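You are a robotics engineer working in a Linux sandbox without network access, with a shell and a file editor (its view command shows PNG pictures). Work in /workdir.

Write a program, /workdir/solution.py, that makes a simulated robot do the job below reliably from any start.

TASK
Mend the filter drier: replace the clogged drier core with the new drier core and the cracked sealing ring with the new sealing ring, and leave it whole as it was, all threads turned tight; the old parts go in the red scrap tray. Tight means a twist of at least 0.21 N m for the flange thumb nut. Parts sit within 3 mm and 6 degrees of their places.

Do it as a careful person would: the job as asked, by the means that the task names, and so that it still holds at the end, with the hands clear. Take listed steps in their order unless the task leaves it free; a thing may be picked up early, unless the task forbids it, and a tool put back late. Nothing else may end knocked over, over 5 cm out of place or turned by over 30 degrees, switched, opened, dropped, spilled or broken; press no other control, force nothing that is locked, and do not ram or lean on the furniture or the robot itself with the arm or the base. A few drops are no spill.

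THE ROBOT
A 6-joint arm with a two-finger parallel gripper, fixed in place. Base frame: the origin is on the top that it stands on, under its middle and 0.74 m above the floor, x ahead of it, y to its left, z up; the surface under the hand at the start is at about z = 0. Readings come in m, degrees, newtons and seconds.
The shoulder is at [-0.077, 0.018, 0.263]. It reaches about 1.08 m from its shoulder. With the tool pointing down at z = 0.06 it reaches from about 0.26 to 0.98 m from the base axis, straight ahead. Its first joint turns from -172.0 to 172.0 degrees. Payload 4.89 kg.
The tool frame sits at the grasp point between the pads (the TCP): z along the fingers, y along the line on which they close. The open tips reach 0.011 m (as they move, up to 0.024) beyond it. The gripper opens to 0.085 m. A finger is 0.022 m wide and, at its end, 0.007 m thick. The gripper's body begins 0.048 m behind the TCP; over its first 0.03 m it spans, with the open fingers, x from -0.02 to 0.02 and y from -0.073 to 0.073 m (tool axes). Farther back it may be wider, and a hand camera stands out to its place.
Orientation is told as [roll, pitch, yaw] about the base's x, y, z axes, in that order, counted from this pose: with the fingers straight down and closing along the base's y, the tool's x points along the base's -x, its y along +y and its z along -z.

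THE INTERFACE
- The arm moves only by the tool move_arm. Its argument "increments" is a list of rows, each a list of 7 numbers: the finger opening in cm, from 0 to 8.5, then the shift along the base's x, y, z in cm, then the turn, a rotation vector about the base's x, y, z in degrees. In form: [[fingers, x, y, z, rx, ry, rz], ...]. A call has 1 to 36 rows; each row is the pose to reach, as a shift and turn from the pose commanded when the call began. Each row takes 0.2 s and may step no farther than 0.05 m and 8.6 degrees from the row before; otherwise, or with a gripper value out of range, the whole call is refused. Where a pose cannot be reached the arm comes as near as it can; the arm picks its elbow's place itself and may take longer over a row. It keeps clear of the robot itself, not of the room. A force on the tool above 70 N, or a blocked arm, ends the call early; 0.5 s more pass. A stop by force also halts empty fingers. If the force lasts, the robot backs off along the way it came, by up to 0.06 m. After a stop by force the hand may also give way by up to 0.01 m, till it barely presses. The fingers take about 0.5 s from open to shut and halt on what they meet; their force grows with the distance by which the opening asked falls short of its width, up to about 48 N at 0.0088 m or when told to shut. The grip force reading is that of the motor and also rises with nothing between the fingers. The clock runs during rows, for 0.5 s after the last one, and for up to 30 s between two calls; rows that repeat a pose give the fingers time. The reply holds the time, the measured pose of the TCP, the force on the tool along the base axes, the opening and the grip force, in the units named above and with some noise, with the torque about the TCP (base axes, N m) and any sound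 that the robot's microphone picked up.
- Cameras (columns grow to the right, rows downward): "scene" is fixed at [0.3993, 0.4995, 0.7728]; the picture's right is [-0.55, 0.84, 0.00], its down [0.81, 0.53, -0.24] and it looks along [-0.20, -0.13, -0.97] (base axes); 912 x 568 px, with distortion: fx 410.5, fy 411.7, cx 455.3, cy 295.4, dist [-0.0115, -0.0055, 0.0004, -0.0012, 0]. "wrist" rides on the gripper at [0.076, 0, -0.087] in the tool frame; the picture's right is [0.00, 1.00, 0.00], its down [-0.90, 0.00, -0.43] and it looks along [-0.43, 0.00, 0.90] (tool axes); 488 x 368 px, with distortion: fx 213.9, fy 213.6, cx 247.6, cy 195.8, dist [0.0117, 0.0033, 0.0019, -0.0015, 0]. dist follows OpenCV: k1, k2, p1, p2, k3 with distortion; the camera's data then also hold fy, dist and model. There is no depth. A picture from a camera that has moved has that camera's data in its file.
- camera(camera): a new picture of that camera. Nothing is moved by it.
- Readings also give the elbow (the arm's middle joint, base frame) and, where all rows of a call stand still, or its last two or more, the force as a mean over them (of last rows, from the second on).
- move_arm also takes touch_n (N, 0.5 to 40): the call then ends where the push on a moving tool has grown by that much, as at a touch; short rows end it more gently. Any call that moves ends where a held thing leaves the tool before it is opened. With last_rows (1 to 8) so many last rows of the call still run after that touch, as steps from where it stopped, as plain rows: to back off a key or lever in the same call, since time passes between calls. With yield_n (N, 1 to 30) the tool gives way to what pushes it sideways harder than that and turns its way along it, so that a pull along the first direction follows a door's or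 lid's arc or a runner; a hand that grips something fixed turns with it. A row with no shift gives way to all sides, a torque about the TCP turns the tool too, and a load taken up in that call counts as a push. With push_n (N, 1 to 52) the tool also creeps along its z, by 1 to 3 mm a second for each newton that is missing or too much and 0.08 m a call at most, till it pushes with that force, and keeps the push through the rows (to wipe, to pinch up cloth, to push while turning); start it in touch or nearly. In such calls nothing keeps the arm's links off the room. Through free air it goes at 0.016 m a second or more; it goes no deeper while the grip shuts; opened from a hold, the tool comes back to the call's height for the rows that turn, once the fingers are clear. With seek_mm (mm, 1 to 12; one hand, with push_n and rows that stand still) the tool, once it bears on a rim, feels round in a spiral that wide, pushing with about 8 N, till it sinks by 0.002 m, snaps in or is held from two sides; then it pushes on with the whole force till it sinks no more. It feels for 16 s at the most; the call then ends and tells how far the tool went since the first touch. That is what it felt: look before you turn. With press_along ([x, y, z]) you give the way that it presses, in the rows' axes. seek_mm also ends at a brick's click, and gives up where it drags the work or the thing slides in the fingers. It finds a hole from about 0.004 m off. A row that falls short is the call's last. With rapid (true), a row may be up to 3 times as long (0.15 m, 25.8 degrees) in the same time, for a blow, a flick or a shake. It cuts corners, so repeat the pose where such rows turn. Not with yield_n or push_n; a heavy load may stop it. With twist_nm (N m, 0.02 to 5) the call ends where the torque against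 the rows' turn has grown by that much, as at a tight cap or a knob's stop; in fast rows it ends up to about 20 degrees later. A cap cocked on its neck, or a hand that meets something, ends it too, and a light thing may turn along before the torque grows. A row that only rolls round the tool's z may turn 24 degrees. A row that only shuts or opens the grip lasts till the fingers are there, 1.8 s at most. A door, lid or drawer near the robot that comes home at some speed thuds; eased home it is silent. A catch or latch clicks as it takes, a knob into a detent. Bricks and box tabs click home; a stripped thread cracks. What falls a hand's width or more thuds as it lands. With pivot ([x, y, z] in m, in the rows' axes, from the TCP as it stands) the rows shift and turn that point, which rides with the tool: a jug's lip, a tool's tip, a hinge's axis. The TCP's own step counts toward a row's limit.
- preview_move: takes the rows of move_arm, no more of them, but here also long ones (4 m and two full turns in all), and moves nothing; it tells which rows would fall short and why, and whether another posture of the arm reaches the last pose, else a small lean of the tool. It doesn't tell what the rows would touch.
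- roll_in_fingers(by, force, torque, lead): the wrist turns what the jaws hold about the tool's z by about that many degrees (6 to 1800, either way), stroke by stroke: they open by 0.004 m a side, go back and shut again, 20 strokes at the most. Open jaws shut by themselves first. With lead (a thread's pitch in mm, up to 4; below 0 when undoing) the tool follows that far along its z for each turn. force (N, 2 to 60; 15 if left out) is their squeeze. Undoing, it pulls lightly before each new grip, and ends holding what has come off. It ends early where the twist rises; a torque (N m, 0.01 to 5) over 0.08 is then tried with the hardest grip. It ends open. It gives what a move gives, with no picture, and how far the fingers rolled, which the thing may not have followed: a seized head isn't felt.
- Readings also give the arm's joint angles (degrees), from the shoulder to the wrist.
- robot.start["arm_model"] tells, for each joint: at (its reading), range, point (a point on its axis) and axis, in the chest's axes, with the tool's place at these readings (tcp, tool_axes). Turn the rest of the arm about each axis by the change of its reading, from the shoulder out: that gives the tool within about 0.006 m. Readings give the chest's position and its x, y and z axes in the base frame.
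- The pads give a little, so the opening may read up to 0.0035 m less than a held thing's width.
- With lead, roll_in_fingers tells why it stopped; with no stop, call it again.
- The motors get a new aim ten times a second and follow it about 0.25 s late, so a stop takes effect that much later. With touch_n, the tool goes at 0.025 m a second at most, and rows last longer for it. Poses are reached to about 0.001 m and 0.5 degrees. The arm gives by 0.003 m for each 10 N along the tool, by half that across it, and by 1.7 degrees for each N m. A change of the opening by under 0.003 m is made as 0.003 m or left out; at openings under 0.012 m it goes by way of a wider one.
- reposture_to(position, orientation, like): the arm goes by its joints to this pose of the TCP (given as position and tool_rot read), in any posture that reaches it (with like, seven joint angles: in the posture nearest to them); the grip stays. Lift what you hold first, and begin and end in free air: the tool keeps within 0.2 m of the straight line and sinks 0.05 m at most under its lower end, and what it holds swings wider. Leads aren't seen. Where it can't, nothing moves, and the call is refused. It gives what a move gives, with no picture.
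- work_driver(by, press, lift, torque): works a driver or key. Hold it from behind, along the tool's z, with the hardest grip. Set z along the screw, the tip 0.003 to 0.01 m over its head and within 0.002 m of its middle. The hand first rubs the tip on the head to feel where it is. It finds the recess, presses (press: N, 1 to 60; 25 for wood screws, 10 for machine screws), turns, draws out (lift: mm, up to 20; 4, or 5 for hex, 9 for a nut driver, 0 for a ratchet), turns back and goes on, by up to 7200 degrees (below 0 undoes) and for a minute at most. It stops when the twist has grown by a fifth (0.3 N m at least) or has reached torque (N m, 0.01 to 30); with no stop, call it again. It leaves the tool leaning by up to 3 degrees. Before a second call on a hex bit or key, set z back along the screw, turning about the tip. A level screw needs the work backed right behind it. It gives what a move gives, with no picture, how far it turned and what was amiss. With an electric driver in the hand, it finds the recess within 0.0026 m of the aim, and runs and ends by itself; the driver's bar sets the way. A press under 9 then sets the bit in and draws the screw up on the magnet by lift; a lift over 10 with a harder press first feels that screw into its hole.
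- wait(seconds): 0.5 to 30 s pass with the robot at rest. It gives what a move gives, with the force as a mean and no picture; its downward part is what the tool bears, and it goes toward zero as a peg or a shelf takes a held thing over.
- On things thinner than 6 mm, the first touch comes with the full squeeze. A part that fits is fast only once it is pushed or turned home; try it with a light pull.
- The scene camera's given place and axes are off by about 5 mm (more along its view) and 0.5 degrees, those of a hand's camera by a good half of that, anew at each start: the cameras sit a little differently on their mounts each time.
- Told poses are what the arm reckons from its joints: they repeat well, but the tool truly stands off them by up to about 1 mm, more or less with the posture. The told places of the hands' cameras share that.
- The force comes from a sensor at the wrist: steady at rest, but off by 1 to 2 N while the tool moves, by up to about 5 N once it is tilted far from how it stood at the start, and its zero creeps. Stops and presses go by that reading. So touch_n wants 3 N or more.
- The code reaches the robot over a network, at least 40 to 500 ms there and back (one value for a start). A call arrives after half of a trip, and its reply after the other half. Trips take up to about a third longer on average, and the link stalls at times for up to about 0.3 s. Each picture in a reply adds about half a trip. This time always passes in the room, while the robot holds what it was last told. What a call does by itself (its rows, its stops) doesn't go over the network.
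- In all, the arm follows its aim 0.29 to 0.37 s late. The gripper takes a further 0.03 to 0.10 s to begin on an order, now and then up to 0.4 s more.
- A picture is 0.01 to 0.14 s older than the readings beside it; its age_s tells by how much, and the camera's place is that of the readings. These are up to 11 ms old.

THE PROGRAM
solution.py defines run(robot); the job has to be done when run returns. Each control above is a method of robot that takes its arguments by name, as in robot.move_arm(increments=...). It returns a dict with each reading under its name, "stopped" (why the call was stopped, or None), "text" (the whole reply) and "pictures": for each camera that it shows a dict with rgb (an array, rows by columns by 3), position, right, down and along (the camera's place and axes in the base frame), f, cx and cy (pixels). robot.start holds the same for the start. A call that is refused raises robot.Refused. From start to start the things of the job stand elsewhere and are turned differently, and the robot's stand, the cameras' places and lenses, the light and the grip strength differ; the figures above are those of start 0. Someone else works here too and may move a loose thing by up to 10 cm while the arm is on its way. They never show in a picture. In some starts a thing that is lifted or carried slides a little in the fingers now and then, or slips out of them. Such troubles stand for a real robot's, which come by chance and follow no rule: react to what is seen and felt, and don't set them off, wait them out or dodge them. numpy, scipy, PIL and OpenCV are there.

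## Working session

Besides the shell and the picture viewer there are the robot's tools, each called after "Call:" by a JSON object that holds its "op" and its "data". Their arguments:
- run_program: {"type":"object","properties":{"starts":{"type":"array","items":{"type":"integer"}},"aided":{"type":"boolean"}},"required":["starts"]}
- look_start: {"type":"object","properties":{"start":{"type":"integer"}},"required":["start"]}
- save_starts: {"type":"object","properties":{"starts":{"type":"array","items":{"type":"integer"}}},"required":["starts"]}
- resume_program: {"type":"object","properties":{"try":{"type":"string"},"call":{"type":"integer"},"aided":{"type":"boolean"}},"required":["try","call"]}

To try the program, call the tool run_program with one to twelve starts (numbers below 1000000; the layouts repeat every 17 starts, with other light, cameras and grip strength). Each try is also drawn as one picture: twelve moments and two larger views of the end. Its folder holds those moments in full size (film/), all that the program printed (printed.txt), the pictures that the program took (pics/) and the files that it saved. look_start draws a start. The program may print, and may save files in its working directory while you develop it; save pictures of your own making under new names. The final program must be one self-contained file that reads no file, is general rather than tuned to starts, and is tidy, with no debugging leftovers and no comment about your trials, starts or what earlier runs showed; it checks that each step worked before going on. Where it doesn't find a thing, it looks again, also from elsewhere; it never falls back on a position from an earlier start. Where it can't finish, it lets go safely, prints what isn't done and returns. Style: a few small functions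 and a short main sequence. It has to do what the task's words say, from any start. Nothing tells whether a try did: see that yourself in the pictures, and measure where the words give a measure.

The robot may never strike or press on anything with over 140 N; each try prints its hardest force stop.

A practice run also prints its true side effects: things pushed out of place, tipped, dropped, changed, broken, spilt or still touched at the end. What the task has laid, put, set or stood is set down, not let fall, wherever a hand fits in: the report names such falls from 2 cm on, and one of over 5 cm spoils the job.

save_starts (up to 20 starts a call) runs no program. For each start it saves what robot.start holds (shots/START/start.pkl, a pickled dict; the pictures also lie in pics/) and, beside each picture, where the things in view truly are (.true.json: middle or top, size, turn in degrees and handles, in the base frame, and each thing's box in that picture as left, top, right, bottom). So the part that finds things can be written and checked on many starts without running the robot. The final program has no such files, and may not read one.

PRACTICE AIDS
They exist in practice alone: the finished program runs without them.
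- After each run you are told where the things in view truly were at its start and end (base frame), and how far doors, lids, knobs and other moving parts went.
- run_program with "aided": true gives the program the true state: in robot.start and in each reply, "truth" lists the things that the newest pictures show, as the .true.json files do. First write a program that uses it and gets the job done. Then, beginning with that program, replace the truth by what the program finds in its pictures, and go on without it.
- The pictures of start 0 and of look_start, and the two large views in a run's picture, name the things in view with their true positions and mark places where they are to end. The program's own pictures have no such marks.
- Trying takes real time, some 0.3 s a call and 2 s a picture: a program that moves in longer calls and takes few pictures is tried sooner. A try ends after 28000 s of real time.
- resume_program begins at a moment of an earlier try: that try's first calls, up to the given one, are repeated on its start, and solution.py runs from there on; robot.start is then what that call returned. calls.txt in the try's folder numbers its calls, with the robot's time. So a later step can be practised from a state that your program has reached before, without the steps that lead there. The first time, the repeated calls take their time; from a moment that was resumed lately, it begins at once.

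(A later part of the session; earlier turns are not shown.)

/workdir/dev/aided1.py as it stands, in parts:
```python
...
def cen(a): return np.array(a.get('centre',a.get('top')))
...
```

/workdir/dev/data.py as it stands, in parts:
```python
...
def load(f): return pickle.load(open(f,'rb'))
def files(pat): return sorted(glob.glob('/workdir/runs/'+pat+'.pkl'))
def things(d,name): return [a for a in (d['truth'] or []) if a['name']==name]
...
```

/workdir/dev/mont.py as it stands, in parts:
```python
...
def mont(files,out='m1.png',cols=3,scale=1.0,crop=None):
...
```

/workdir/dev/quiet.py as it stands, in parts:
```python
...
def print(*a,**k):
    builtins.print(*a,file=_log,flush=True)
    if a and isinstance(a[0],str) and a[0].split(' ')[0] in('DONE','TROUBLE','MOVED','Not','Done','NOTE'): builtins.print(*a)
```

```bash
cd /workdir; mkdir -p src; cat > src/a_head.py <<'E'
"""Mend the filter drier: fit the new core and sealing ring, and scrap the old ones."""
from collections import Counter, namedtuple
from itertools import combinations

import cv2
import numpy as np
from scipy import ndimage
from scipy.optimize import least_squares
from scipy.signal import fftconvolve
from scipy.spatial.transform import Rotation

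UP = np.array([0.0, 0.0, 1.0])

# Sizes in m. grip: height of the TCP over the part's foot. side: from the TCP to the part's axis.
# opening and squeeze: the finger openings asked round the part and on it. width: what a hold reads.
Part = namedtuple("Part", "name radius bore height grip side opening squeeze width")
NUT = Part("thumb nut", .014, .0037, .016, .027, 0, .040, 0, (.024, .033))
SHELL = Part("shell", .032, 0, .118, .081, 0, .070, 0, (.048, .055))
NEW_CORE = Part("new core", .0185, .0073, .075, .056, 0, .060, 0, (.034, .043))
OLD_CORE = NEW_CORE._replace(name="clogged core")
NEW_RING = Part("new ring", .0275, .021, .008, .028, .0235, .020, .006, (.0075, .015))
OLD_RING = NEW_RING._replace(name="cracked ring")
SQUASHED_RING = Part("cracked ring", .036, .021, .008, .027, 0, .065, .024, (.025, .060))

STUD_SPAN = .056                                   # from the drier's middle to each stud
STUD_TOP, RING_SEAT, SHELL_SEAT, CORE_SEAT, NUT_SEAT = .066, .036, .044, .046, .050
TRAY_SIZE, TRAY_FLOOR, TRAY_RIM = (.17, .13), .004, .03
THREAD_TURNS = 6
TIGHT = .36                                        # N m, with a margin over what is asked

Thing = namedtuple("Thing", "part place yaw")


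class Trouble(Exception):
    """A step cannot be finished."""


class Slip(Trouble):
    """The part in the fingers has shifted or is gone."""


def heading(degrees):
    return np.array([np.cos(np.radians(degrees)), np.sin(np.radians(degrees)), 0.0])


def bearing(vector):
    return np.degrees(np.arctan2(vector[1], vector[0]))


def level(point, z):
    return np.array([point[0], point[1], z])


def apart(a, b):
    return np.hypot(a[0] - b[0], a[1] - b[1])


def nearest_turn(angle, to, period=360):
    return to + (angle - to + period / 2) % period - period / 2


E
cat > src/b_see.py <<'E'
# ---------------------------------------------------------------- seeing

class View:
    """A picture with its camera; mount corrects the camera's told place and axes."""

    def __init__(self, picture, mount=np.zeros(6)):
        axes = np.array([picture["right"], picture["down"], picture["along"]])
        self.picture = picture
        self.rgb = np.float32(picture["rgb"])
        self.eye = picture["position"] + mount[:3] @ axes
        self.axes = Rotation.from_rotvec(mount[3:]).as_matrix() @ axes

    def pixels(self, points):
        lens = self.picture
        x, y, depth = np.moveaxis((points - self.eye) @ self.axes.T, -1, 0)
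        x, y = np.clip(np.array([x, y]) / np.maximum(depth, 1e-4), -2, 2)
        k1, k2, p1, p2, k3 = lens["dist"]
        r = x * x + y * y
        k = 1 + r * (k1 + r * (k2 + r * k3))
        column = lens["f"] * (x * k + 2 * p1 * x * y + p2 * (r + 2 * x * x)) + lens["cx"]
        row = lens["fy"] * (y * k + 2 * p2 * x * y + p1 * (r + 2 * y * y)) + lens["cy"]
        return np.stack([column, row], -1)


class Plan:
    """What a view shows of a level square, redrawn as if seen from straight above."""

    def __init__(self, view, middle, half, cell):
        steps = np.arange(-round(half / cell), round(half / cell) + 1) * cell
        self.cell = cell
        self.points = middle + np.stack([*np.meshgrid(steps, steps), np.zeros((len(steps),) * 2)], -1)
        self.offset = np.hypot(steps, steps[:, None])
        pixels = np.float32(view.pixels(self.points))
        self.shown = ((pixels > 0) & (pixels < view.rgb.shape[1::-1])).all(-1)
        self.rgb = cv2.remap(view.rgb, pixels, None, cv2.INTER_LINEAR, borderMode=cv2.BORDER_REPLICATE)
        self.table = np.median(view.rgb[:len(view.rgb) // 2].reshape(-1, 3), 0)

    def colour(self, name):
        """The cells of one colour; pale colours are judged against the table's."""
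        r, g, b = np.moveaxis(self.rgb + 10, -1, 0)
        redder, light, bluer = np.moveaxis(np.log((self.rgb + 10) / (self.table + 10)), -1, 0)
        redder, bluer = redder - light, bluer - light
        return self.shown & {
            "red": (r > 1.6 * g) & (b > .7 * g),
            "green": (g > 1.25 * r) & (g > 1.15 * b),
            "blue": (b > 1.3 * r) & (b > 1.1 * g),
            "tan": (r > g) & (r < 1.4 * g) & (b < .92 * g) & (b > .6 * g),
            "black": (light < -.55) & (abs(redder) < .3),
            "white": (bluer > .03) & (bluer < .35) & (redder > -.25) & (light > -.2),
            "brass": ((bluer < -.15) | (g > 250)) & (abs(redder) < .3),
        }[name]

    def spokes(self, radius):
        steps = np.arange(-int(radius / self.cell) - 4, int(radius / self.cell) + 5) * self.cell
        return steps + 1j * steps[:, None]

    def band(self, values, inner, outer):
        """The mean of the values in a ring round each cell."""
        radius = abs(self.spokes(outer))
        ring = np.float32((radius >= inner) & (radius <= outer))
        return cv2.filter2D(np.float32(values), -1, ring / ring.sum())

    def roundness(self, *radii):
        """How well the edges round each cell fit circles of these radii; 1 at best."""
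        smooth = cv2.GaussianBlur(self.rgb, (0, 0), 1)
        slope = (cv2.Sobel(smooth, -1, 1, 0) + 1j * cv2.Sobel(smooth, -1, 0, 1)) / (8000 * self.cell)
        strongest = ndimage.maximum_filter((abs(slope) ** 2).sum(-1), int(.004 / self.cell) | 1)
        spokes = self.spokes(max(radii))
        rings = [np.exp(-((abs(spokes) - radius) / (1.2 * self.cell)) ** 2) for radius in radii]
        kernel = np.average([ring / ring.sum() for ring in rings], 0, np.sqrt(radii))
        edges = (slope ** 2).sum(-1) / (strongest + 36)
        return fftconvolve(edges, kernel * np.exp(-2j * np.angle(spokes)), "same").real

    def peaks(self, score, least, spacing=.02):
        """The places where the score peaks, the best first."""
        tops = (score == ndimage.maximum_filter(score, int(spacing / self.cell) * 2 + 1)) & (score > least)
        return self.points[tops][np.argsort(-score[tops])]

    def blobs(self, mask, least, most, gap=.01):
        """The points of each patch whose area lies in this range; narrow gaps are bridged."""
        joined = ndimage.binary_dilation(mask, iterations=max(1, int(gap / 2 / self.cell)))
        labels = ndimage.label(joined)[0] * mask
        areas = np.bincount(labels.ravel()) * self.cell ** 2
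        return [self.points[labels == i] for i in range(1, len(areas)) if least < areas[i] < most]


def circle(view, guess, radii, reach):
    """The exact middle of level circles near the guess, and how well they fit."""
    plan = Plan(view, guess, reach + max(radii) + .003, .0004)
    score = np.where(plan.offset < reach, plan.roundness(*radii), -1)
    i, j = np.unravel_index(score.argmax(), score.shape)
    top = np.s_[i - 2:i + 3, j - 2:j + 3]
    weights = np.maximum(score[top] - .85 * score[i, j], 1e-9)
    return np.average(plan.points[top].reshape(-1, 3), 0, weights.ravel()), score[i, j]


def long_axis(points):
    offsets = (points - points.mean(0)) @ [1, 1j, 0]
    return np.degrees(np.angle((offsets ** 2).sum())) / 2


def spot_driers(view):
    """Rough places of blue things of the drier's size that stand on the table, the likeliest first."""
    plan = Plan(view, .06 * UP, 1.0, .003)
    tan, found = plan.colour("tan"), []
    for blob in plan.blobs(plan.colour("blue"), .003, .025, .02):
        middle = blob.mean(0)
        distance = np.linalg.norm(plan.points - middle, axis=-1)
        surround = tan[plan.shown & (distance > .1) & (distance < .16)]
        if .3 < apart(middle, UP) < .9 and surround.size and surround.mean() > .4:
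            found.append((surround.mean(), middle))
    return [middle for _, middle in sorted(found, key=lambda pair: -pair[0])]


def spot_flange(view, guess):
    """The middle and direction of the pair of nuts on the blue flange, or None."""
    plan = Plan(view, level(guess, STUD_TOP), .15, .001)
    blue = plan.colour("blue")
    score = plan.roundness(NUT.radius) * (plan.band(blue, 0, .011) < .1) * (plan.band(blue, .016, .022) > .2)
    for a, b in combinations(plan.peaks(score, .15)[:6], 2):
        if abs(apart(a, b) - 2 * STUD_SPAN) < .006:
            return level((a + b) / 2, 0), bearing(b - a)
    return None


def calibrate(pictures, middle, yaw):
    """Fit the drier's middle and direction and the hand camera's mount to views of the two nuts."""
    def nut_top(x, side):
        return level(x, STUD_TOP) + side * STUD_SPAN * heading(x[2])

    def misfit(x):
        errors = [(View(picture, x[3:]).pixels(nut_top(x, side)) - pixel) / .3 for picture, side, pixel in seen]
        return np.concatenate(errors + [x[3:6] / .003, x[6:] / .005])

    x = np.r_[middle[:2], yaw, np.zeros(6)]
    for reach in (.016, .003):
        seen = []
        for picture in pictures:
            view = View(picture, x[3:])
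            for side in (-1, 1):
                top, score = circle(view, nut_top(x, side), (NUT.radius, NUT.bore), reach)
                if score > .2:
                    seen.append((picture, side, view.pixels(top)))
        x = least_squares(misfit, x, x_scale=[.001, .001, 1] + [.002] * 6, loss="soft_l1", f_scale=2).x
    if len(seen) < 1.5 * len(pictures) or np.median(abs(misfit(x))) > 2:
        return None
    return level(x, 0), x[2], x[3:]


def spot_tray(view, guess, reach):
    """The middle and direction of the red tray, which may be partly hidden, or None."""
    plan = Plan(view, level(guess, .7 * TRAY_RIM), reach + .11, .002)
    red = plan.colour("red")
    evidence = np.float32(red) - plan.colour("tan")
    spokes, best = plan.spokes(.11), (.25, None)
    for yaw in range(0, 180, 3):
        local = spokes * np.exp(-1j * np.radians(yaw))
        shape = np.float32((abs(local.real) < TRAY_SIZE[0] / 2) & (abs(local.imag) < TRAY_SIZE[1] / 2))
        score = cv2.filter2D(evidence, -1, shape / shape.sum(), borderType=cv2.BORDER_CONSTANT)
        if score.max() > best[0]:
            best = score.max(), (level(plan.points[score > score.max() - .005].mean(0), 0), yaw)
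    return best[1]


def spot_parts(view, part, guess, reach, foot=0.0):
    """The places of upright nuts, cores or rings of one kind near the guess, the clearest first."""
    plan = Plan(view, level(guess, foot + part.height), reach + part.radius, .001)
    colour = {NUT: "brass", NEW_CORE: "white", NEW_RING: "green"}.get(part, "black")
    face = part.bore + .001, part.radius - .001
    score = plan.roundness(part.radius, part.bore) * plan.band(plan.colour(colour), *face)
    if part in (NUT, NEW_CORE):
        light = np.log(plan.rgb[..., 1] + 10)
        score *= np.clip((plan.band(light, *face) - plan.band(light, 0, .8 * part.bore)) / .3, 0, 1)
    tops = plan.peaks(score * (plan.offset < reach), .22)
    return [level(circle(view, top, (part.radius, part.bore), .002)[0], foot) for top in tops]


def spot_shell(view, guess, reach):
    """The rough place of the shell where it stands on the table near the guess, or None."""
    plan = Plan(view, level(guess, SHELL.height / 2), reach + .1, .002)
    middles = [blob.mean(0) for blob in plan.blobs(plan.colour("blue"), .002, .02, .04)]
    return min((level(m, 0) for m in middles if apart(m, guess) < reach), key=lambda m: apart(m, guess), default=None)


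def shell_pose(view, guess):
    """The shell's exact place and direction, from the two eyes of its flange as seen from above."""
    plan = Plan(view, level(guess, .006), .08, .001)
    blob = max(plan.blobs(plan.colour("blue"), 0, 1), key=len, default=None)
    if blob is None:
        return None
    arm = STUD_SPAN * heading(long_axis(blob))
    (a, fit_a), (b, fit_b) = (circle(view, blob.mean(0) + side * arm, (.012, .0045), .012) for side in (-1, 1))
    if min(fit_a, fit_b) < .2 or abs(apart(a, b) - 2 * STUD_SPAN) > .003:
        return None
    return level((a + b) / 2, 0), bearing(b - a)


E
cat src/a_head.py src/b_see.py > dev/see.py; cat > dev/t5.py <<'E'
import sys,os,time,json; sys.path.insert(0,'dev')
from see import *; from data import *
np.set_printoptions(precision=0,suppress=True,linewidth=200)
for f in sorted(glob.glob('shots/*/start.pkl'),key=lambda f:int(f.split('/')[1])):
    s=load(f); i=int(f.split('/')[1]); t=json.load(open(f'shots/{i}/pics/000_scene.true.json')); t=t if isinstance(t,list) else t.get('things',t)
    c=cen([a for a in t if a['name']=='drier shell'][0]); o=[]
    for cam in('scene','wrist'):
        t0=time.time(); r=spot_driers(View(s['pictures'][cam])); o.append([int(apart(p,c)*1000) for p in r])
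    print(i,o,end=' | ')
print(time.time()-t0)
M=load('dev/mounts.pkl')
for f in files('01[23456]_start*/p01_survey'):
    d=load(f); r=f.split('/')[-2]; v=View(d['pic']); c=cen(things(d,'drier shell')[0]); y=things(d,'drier shell')[0]['yaw']
    p=spot_driers(v); fl=p and spot_flange(v,p[0]); t0=time.time(); tr=spot_tray(View(d['pic'],M.get(r,np.zeros(6))),c,.35)
    print(r,[int(apart(q,c)*1000) for q in p],fl and (int(apart(fl[0],c)*1000),round(nearest_turn(fl[1]-y,0,180))),tr and ((tr[0]-cen(things(d,'scrap')[0]))[:2]*1000,nearest_turn(tr[1]-y,0,180)),end=' | ')
print(time.time()-t0)
E
python3 dev/t5.py
```

```text
0 [[2], [5]] | 1 [[8], [10]] | 2 [[5], [12]] | 3 [[33], [49]] | 4 [[43, 93], [20]] | 5 [[7], [16]] | 6 [[12, 415], [8, 734]] | 7 [[23, 74], []] | 8 [[2], [791]] | 9 [[9], [19]] | 10 [[], [30, 67]] | 11 [[49, 83], [15]] | 12 [[9], [30]] | 13 [[8], [11]] | 14 [[10], [3]] | 15 [[8], [5]] | 16 [[12], [6]] | 40 [[], [40, 103]] | 43 [[], [35, 112]] | 100 [[11], [11]] | 101 [[4], [5, 738]] | 102 [[4, 475], []] | 103 [[17], [9]] | 104 [[], [38, 106]] | 105 [[24, 92], [36]] | 106 [[45, 88], [10]] | 107 [[12], [47, 101]] | 108 [[], [7]] | 109 [[39, 95], [3]] | 110 [[4], [38, 60]] | 111 [[9, 415], [5]] | 112 [[1], [44, 89]] | 113 [[35, 79], [4]] | 114 [[8], [28]] | 115 [[5], [30]] | 116 [[], [47, 74]] | 117 [[13], [41]] | 118 [[4], [5, 735]] | 119 [[14], [3]] | 120 [[], [33]] | 121 [[9], [36]] | 122 [[41, 91], [37, 90]] | 123 [[16], [8]] | 124 [[8], []] | 125 [[7], [26]] | 126 [[33, 74, 771], [10]] | 127 [[], [3]] | 128 [[11], [3]] | 129 [[1], [38, 105]] | 130 [[50, 84], [47]] | 131 [[8, 450], [6]] | 132 [[], [28, 57]] | 133 [[690], []] | 134 [[8], [41, 66]] | 135 [[974], [3]] | 136 [[1], [42, 88]] | 137 [[3], [11]] | 0.09445595741271973
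012_start1 [13] (1, 0) (array([1., 5.]), 0.0) | 013_start2 [518, 1, 460] None (array([-2.,  4.]), 0.0) | 013_start3 [3] (5, 0) (array([ 3., -1.]), 0.0) | 013_start4 [14] (3, 0) (array([ 4., -2.]), 0.0) | 014_start10 [20] (1, -1) (array([ 0., -4.]), 0.0) | 014_start11 [] [] (array([ 1., -5.]), 0.0) | 014_start12 [524, 1, 465] None (array([-2.,  2.]), 0.0) | 014_start13 [5] (5, 0) (array([ 2., -4.]), 0.0) | 014_start14 [3, 493, 441] (3, 0) (array([-2.,  2.]), 0.0) | 014_start15 [523, 4, 464] None (array([2., 5.]), 0.0) | 014_start16 [16] None (array([ 0., -2.]), 0.0) | 014_start5 [4, 517, 460] (1, 0) (array([-4.,  4.]), 0.0) | 014_start6 [8] (7, 0) (array([-0., -4.]), 0.0) | 014_start7 [7] (7, 0) (array([ 6., -2.]), 0.0) | 014_start8 [2, 523] (1, 0) (array([0., 1.]), 0.0) | 014_start9 [17] (1, 0) (array([ 1., -4.]), 0.0) | 015_start11 [] [] (array([-0., -4.]), 0.0) | 015_start12 [524, 1, 465] None (array([-1.,  3.]), 0.0) | 015_start20 [4] (4, 1) (array([ 3., -1.]), 0.0) | 015_start21 [1] (2, 0) (array([ 3., -1.]), 0.0) | 015_start22 [12, 513] (1, 1) (array([-0.,  1.]), 0.0) | 015_start23 [5] (3, 0) (array([-1., -2.]), 0.0) | 015_start25 [528, 5, 461] None (array([-2.,  2.]), 0.0) | 015_start26 [4] (4, -1) (array([-0., -3.]), 0.0) | 015_start27 [4] (4, 0) (array([ 0., -2.]), 0.0) | 015_start30 [0] (3, 1) (array([ 2., -2.]), 0.0) | 015_start31 [499, 5, 442] None (array([-2.,  3.]), 0.0) | 015_start32 [14, 499] None (array([3., 3.]), 0.0) | 016_start12 [524, 1, 465] None (array([-3.,  3.]), 0.0) | 016_start22 [11, 514] (1, 1) (array([-3., -2.]), 0.0) | 016_start34 [] [] (array([2., 5.]), 0.0) | 016_start35 [3] (3, 0) (array([ 3., 10.]), 0.0) | 016_start36 [6, 516, 459] (2, 0) (array([-5., -1.]), 0.0) | 016_start37 [7] (5, 0) (array([5., 1.]), 0.0) | 016_start38 [5] (6, 0) (array([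 5., -8.]), 0.0) | 016_start39 [1, 507] (4, 0) (array([3., 4.]), 0.0) | 016_start40 [40, 102] (52, -39) (array([ 3., -3.]), 0.0) | 016_start41 [19] (1, 0) (array([ 4., -6.]), 0.0) | 016_start42 [2, 529, 463] (1, -1) (array([-2.,  3.]), 0.0) | 016_start43 [35, 110] (42, -69) (array([ 8., -5.]), -3.0) | 0.4678168296813965
```

```bash
cd /workdir; cat > dev/t6.py <<'E'
import sys,os,time,json; sys.path.insert(0,'dev')
from see import *; from data import *; from mont import mont
ims=[]
def show(v,c,tag,half=.3,cell=.002):
    p=Plan(v,level(c,.06),half,cell); im=np.uint8(p.rgb[:,:,::-1]).copy(); m=np.zeros_like(im); m[p.colour('tan')]=(90,90,90); m[p.colour('blue')]=(255,0,0); m[p.colour('red')]=(0,0,255)
    cv2.putText(im,tag,(5,20),0,.7,(0,0,255),2); ims.append(np.hstack([im,m]))
for i in(10,40,104,108,116,120,127,133,135):
    s=load(f'shots/{i}/start.pkl'); t=json.load(open(f'shots/{i}/pics/000_scene.true.json')); t=t if isinstance(t,list) else t.get('things',t)
    show(View(s['pictures']['scene']),cen([a for a in t if a['name']=='drier shell'][0]),str(i))
for r in('014_start11','016_start34'):
    d=load(files(r+'/p01*')[0]); show(View(d['pic']),cen(things(d,'drier shell')[0]),r)
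d=load(files('015_start32/p01*')[0]); show(View(d['pic']),cen(things(d,'drier shell')[0]),'32',.15,.001)
mont(ims,'m1.png',3,1)
E
python3 dev/t6.py
```

```text
(no output)
```

View /workdir/m1.png

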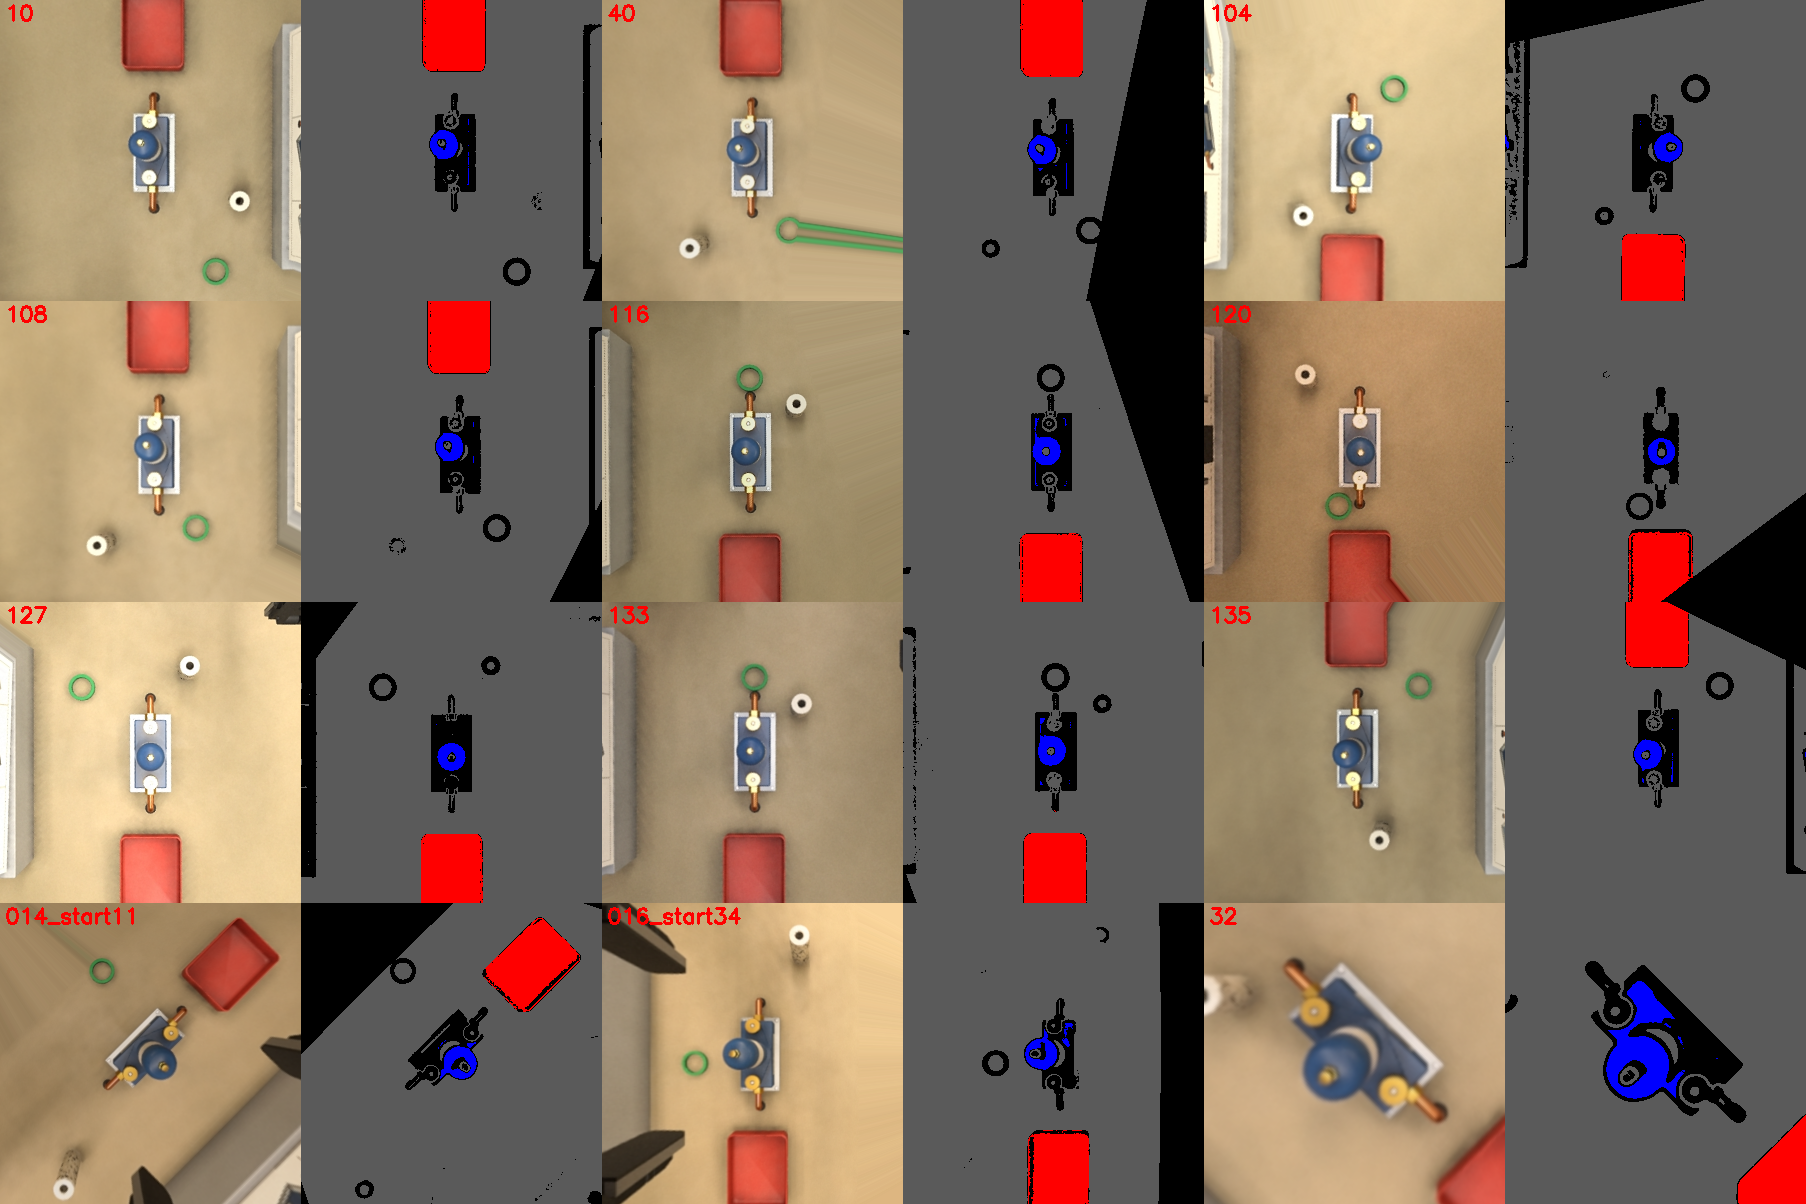

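```bash
cd /workdir; python3 - <<'E'
s=open('src/b_see.py').read()
s=s.replace('''        self.axes = Rotation.from_rotvec(mount[3:]).as_matrix() @ axes
''','''        self.axes = Rotation.from_rotvec(mount[3:]).as_matrix() @ axes
        r, g, b = sample = self.rgb[::4, ::4].reshape(-1, 3).T
        tan = (g > 70) & (r > g) & (r < 1.4 * g) & (b < .88 * g) & (b > .6 * g)
        self.table = np.median(sample[:, tan] if tan.any() else sample, 1)
''')
s=s.replace("self.table = np.median(view.rgb[:len(view.rgb) // 2].reshape(-1, 3), 0)","self.table = view.table")
s=s.replace('''            "blue": (b > 1.3 * r) & (b > 1.1 * g),
            "tan": (r > g) & (r < 1.4 * g) & (b < .92 * g) & (b > .6 * g),
''','''            "blue": (bluer - redder > .44) & (bluer > .2) & (light > -1.3),
            "table": (abs(redder) < .1) & (abs(bluer) < .1) & (light > -.7),
''')
a=s.index('def spot_driers'); b=s.index('def spot_flange')
s=s[:a]+'''def spot_driers(view):
    """Rough places of blue things of the drier's size that stand on the table, the likeliest first."""
    plan = Plan(view, .06 * UP, 1.0, .003)
    surround = plan.band(plan.colour("table"), .1, .15) / (plan.band(plan.shown, .1, .15) + .01)
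    tray = np.minimum(plan.band(plan.colour("red"), .15, .35) / .02, 1)
    fill = np.minimum(plan.band(plan.colour("blue"), 0, .06), .6) + .1 * plan.band(plan.colour("blue"), 0, .09)
    return plan.peaks(fill * surround * (1 + tray) * (abs(plan.offset - .62) < .28), .15, .15)


'''+s[b:]
s=s.replace('plan.colour("tan")','plan.colour("table")')
open('src/b_see.py','w').write(s)
E
cat src/a_head.py src/b_see.py > dev/see.py; sed -i 's/fl=p and spot_flange(v,p\[0\])/fl=len(p) and spot_flange(v,p[0])/; s/,tr and ((tr\[0\].*,end=/,tr and int(apart(tr[0],cen(things(d,"scrap")[0]))*1000),end=/' dev/t5.py; python3 dev/t5.py
```

```text
0 [[10, 419, 787, 1324], [8, 362, 311, 690]] | 1 [[12, 375, 1027], [3, 693]] | 2 [[4, 683], [11]] | 3 [[9, 1345], [48]] | 4 [[68, 669], [6]] | 5 [[18, 676], [5, 722]] | 6 [[10, 661], [10, 670]] | 7 [[9, 659, 1189], [51]] | 8 [[19, 352, 676], [756]] | 9 [[19, 714], [2, 717]] | 10 [[14, 676, 317], [8, 674]] | 11 [[70, 704], [0]] | 12 [[12, 713, 328], [35]] | 13 [[1, 2, 649], [20, 757]] | 14 [[13], [19, 735]] | 15 [[13, 1108, 746], [7]] | 16 [[14, 784], [7, 652]] | 40 [[25, 1027, 842], [57]] | 43 [[15, 973], [55]] | 100 [[13, 667], [9]] | 101 [[6, 688], [14, 681]] | 102 [[10, 461, 392, 815], []] | 103 [[13, 805], [7]] | 104 [[8, 928, 311], [61]] | 105 [[13, 692], [3]] | 106 [[63, 726], [8]] | 107 [[26], [38]] | 108 [[20, 1136, 290], [4, 656]] | 109 [[57, 672], [0]] | 110 [[15, 361], [13, 689]] | 111 [[23, 658], [26, 690]] | 112 [[6, 622], [60]] | 113 [[18], [3]] | 114 [[9, 389, 751, 1174, 1463, 1153], [5, 674]] | 115 [[6, 5, 5, 667, 668, 669, 670, 670, 671, 672, 673, 674, 675, 676, 677, 677, 678, 679, 680, 681, 682, 683, 684, 685], [669, 39]] | 116 [[16, 363], [32]] | 117 [[12, 704], [39]] | 118 [[8, 9, 686], [7, 679]] | 119 [[14, 767, 323], [20]]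 | 120 [[33, 809, 805, 797, 1116, 368], [9, 298, 352, 664]] | 121 [[18, 677], [690, 36]] | 122 [[59, 663], [46, 770]] | 123 [[21, 582, 695], [12]] | 124 [[11, 336], [30]] | 125 [[10, 686], [40, 707]] | 126 [[22, 708], [3]] | 127 [[15, 15, 693, 363, 295], [24, 760]] | 128 [[24, 696], [26, 661]] | 129 [[13, 688, 943], [31]] | 130 [[66], [25]] | 131 [[11, 9], [9]] | 132 [[2, 5, 705, 1012, 300], [2, 659]] | 133 [[11, 634, 676], []] | 134 [[5], [49, 759]] | 135 [[8, 725, 995], [32, 687]] | 136 [[8, 394], [37]] | 137 [[12, 695], [18]] | 0.2291250228881836
012_start1 [5] (2, -1) 4 | 013_start2 [7] (0, 1) 4 | 013_start3 [13, 12] (5, 0) 2 | 013_start4 [6] (3, 0) 4 | 014_start10 [8] (1, 0) 3 | 014_start11 [9, 10] (1, 0) 5 | 014_start12 [7] (0, 1) 2 | 014_start13 [17, 17] (4, 0) 3 | 014_start14 [4] (3, 1) 2 | 014_start15 [11] (5, 0) 4 | 014_start16 [11] (3, 0) 1 | 014_start5 [5] (1, 0) 5 | 014_start6 [9] (8, 0) 3 | 014_start7 [6, 6] (7, 0) 6 | 014_start8 [4] (2, 0) 0 | 014_start9 [8] (1, 1) 4 | 015_start11 [9, 10] (1, 0) 4 | 015_start12 [5] (0, 1) 3 | 015_start20 [10, 9, 9] (4, 0) 3 | 015_start21 [12] (2, 0) 2 | 015_start22 [8] (1, 0) 0 | 015_start23 [4] (3, 0) 2 | 015_start25 [3] (2, 0) 2 | 015_start26 [4, 5] (4, 0) 3 | 015_start27 [6] (4, 0) 2 | 015_start30 [5] (3, 0) 2 | 015_start31 [11] (6, 0) 3 | 015_start32 [5] (3, 0) 3 | 016_start12 [7] (0, 1) 4 | 016_start22 [8] (1, 0) 3 | 016_start34 [4] (2, 0) 5 | 016_start35 [6, 6, 7, 10] (3, -1) 10 | 016_start36 [7] (3, 0) 5 | 016_start37 [3] (5, 0) 5 | 016_start38 [15] (5, 0) 9 | 016_start39 [6] (4, 0) 4 | 016_start40 [60] (17, -1) 4 | 016_start41 [6, 6, 8] (1, 0) 6 | 016_start42 [8] (1, -1) 3 | 016_start43 [56] (52, 46) 8 | 0.49803996086120605
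```

```bash
cd /workdir; grep -n -E "inch|nutseat|stopped in row.*(torque|twist)" -B1 runs/015_start32/log.txt | sed -e "s/SHOT \([0-9]* [a-z0-9_]*\).*/SHOT \1/" | cut -c1-250; grep -n -E "oldcore " -A4 runs/015_start{32,12,25,31}/log.txt | grep feel | cut -c1-200; grep -n -E "inch|stopped in row.*(torque|twist)" runs/012_start1/printed.txt | cut -c1-200
```

```text
254-249 strokes t 667.7 [0.5414, 0.3718, 0.0809] -97.9 F [0.2, -0.1, -0.1] Tz 0.02 w 0.036 0.0 [([1.0, 0.0, -22.0], 0)] 
255:250 strokes t 674.4 [0.5415, 0.372, 0.0804] -142.6 F [0.2, -0.1, 0.0] Tz 0.02 w 0.036 0.1 [([1.0, 0.0, -22.0], 0)] ['stopped in row 21: the torque grew by the amount asked; the commanded pose is now the measured one']
256:251 SHOT 52 nutseat1
--
259-254 grip t 679.7 [0.542, 0.372, 0.0815] -97.6 F [0.12, -0.31, -0.04] Tz 0.04 w 0.0275 46.0 [([0.0, 0.0, -24.0], 0)] 
260:255 inch t 680.8 [0.542, 0.372, 0.0815] -99.6 F [0.2, -0.5, -0.4] Tz 0.31 w 0.0275 45.1 [([0.0, 0.0, -24.0], 0)] 
261:256 inch t 681.8 [0.542, 0.372, 0.0815] -102.0 F [0.5, 0.1, -0.3] Tz 0.43 w 0.0275 46.2 [([0.0, 0.0, -24.0], 0)] 
--
300-294 strokes t 831.6 [0.4621, 0.2923, 0.0814] 68.0 F [0.4, -0.4, -0.1] Tz 0.0 w 0.036 0.0 [([-0.0, 1.0, -22.0], 0)] 
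301:295 strokes t 841.0 [0.4625, 0.2926, 0.081] 66.6 F [1.0, 0.1, -0.3] Tz -0.16 w 0.0275 45.8 [([-1.0, 0.0, -23.0], 0)] ['stopped in row 27: the torque grew by the amount asked; the commanded pose is now the measured one']
302:296 SHOT 58 nutseat0
303-297 grip t 842.6 [0.4625, 0.2926, 0.081] 66.9 F [0.51, 0.42, 0.07] Tz -0.06 w 0.0275 45.8 [([-1.0, 0.0, -23.0], 0)] 
304:298 inch t 843.7 [0.4625, 0.2926, 0.081] 64.8 F [-0.1, -0.1, 0.2] Tz 0.3 w 0.0275 45.9 [([-1.0, 0.0, -23.0], 0)] 
305:299 inch t 844.8 [0.4625, 0.2926, 0.081] 62.6 F [0.7, -0.3, 0.1] Tz 0.34 w 0.0275 45.8 [([-1.0, 0.0, -23.0], 0)] 
306:300 inch t 845.8 [0.4626, 0.2926, 0.081] 60.0 F [0.5, -0.1, -0.3] Tz 0.42 w 0.0275 45.6 [([-1.0, 0.0, -23.0], 0)] 
307:301 inch t 846.8 [0.4626, 0.2927, 0.081] 57.7 F [0.5, -0.7, 0.0] Tz 0.45 w 0.0275 45.3 [([-1.0, 0.0, -23.0], 0)] 
runs/015_start32/log.txt-111-109 feel t 382.3 [0.5024, 0.3322, 0.0993] 44.9 F [0.5, 0.1, 0.1] Tz 0.04 w 0.0605 0.0 [([-0.0, -0.0, -15.0], 0)] 
runs/015_start32/log.txt-113-111 feel t 386.4 [0.5022, 0.3321, 0.1349] 44.9 F [0.6, 0.1, -1.7] Tz 0.01 w 0.0368 45.2 [([-0.0, -0.0, -16.0], 0)] 
runs/015_start12/log.txt-113-111 feel t 387.2 [0.1702, 0.5405, 0.0994] 90.3 F [1.4, -1.6, 0.5] Tz 0.0 w 0.0604 0.0 [([-0.0, -0.0, -15.0], 0)] 
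runs/015_start12/log.txt-115-113 feel t 391.7 [0.1702, 0.5396, 0.1351] 90.3 F [2.2, -1.3, -2.2] Tz -0.04 w 0.0369 44.8 [([-0.0, -1.0, -16.0], 0)] 
runs/015_start25/log.txt-112-110 feel t 408.1 [0.2199, 0.5397, 0.1002] 89.9 F [-0.5, 0.2, 0.7] Tz 0.02 w 0.0605 0.1 [([0.0, 0.0, -16.0], 0)] 
runs/015_start25/log.txt-114-112 feel t 412.9 [0.2199, 0.54, 0.1348] 89.9 F [-0.6, 0.8, -1.2] Tz 0.0 w 0.0367 39.8 [([1.0, 0.0, -17.0], 0)] 
runs/015_start31/log.txt-110-108 feel t 378.4 [0.1706, 0.4896, 0.1] 90.1 F [-0.9, 0.4, -0.3] Tz 0.01 w 0.0605 0.0 [([-1.0, 0.0, -16.0], 0)] 
runs/015_start31/log.txt-112-110 feel t 382.8 [0.1695, 0.4906, 0.1351] 90.1 F [-0.8, 0.9, -1.7] Tz 0.0 w 0.0367 39.9 [([1.0, 0.0, -16.0], 1)] 
392:387 strokes t 866.5 [0.2197, 0.5959, 0.0807] -69.1 F [-1.2, 0.6, 0.7] Tz -0.37 w 0.0275 38.6 [([0.0, 0.0, -23.0], 0)] ['stopped in row 27: the torque grew by the amount asked; the commanded pose i
395:390 inch t 869.6 [0.2196, 0.596, 0.0807] -68.7 F [0.8, 0.0, 0.2] Tz 0.34 w 0.0275 38.3 [([0.0, 0.0, -23.0], 0)] 
396:391 inch t 870.8 [0.2196, 0.596, 0.0806] -71.0 F [0.7, -0.3, 0.4] Tz 0.45 w 0.0275 38.4 [([0.0, 0.0, -23.0], 0)] 
465:459 strokes t 1067.6 [0.2199, 0.4841, 0.0815] 105.2 F [0.1, -0.1, -0.2] Tz -0.28 w 0.0275 38.6 [([0.0, -0.0, -24.0], 0)] ['stopped in row 27: the torque grew by the amount asked; the commanded pos
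468:462 inch t 1070.6 [0.2199, 0.4842, 0.0815] 105.2 F [0.5, 0.4, 0.0] Tz 0.32 w 0.0275 38.9 [([0.0, -0.0, -24.0], 0)] 
469:463 inch t 1071.8 [0.2199, 0.4843, 0.0815] 102.8 F [0.3, -0.1, 0.1] Tz 0.4 w 0.0275 38.6 [([0.0, -0.0, -24.0], 0)] 
470:464 inch t 1073.0 [0.2198, 0.4843, 0.0815] 100.4 F [0.4, 0.2, -0.3] Tz 0.45 w 0.0275 39.3 [([0.0, -0.0, -24.0], 0)] 
```

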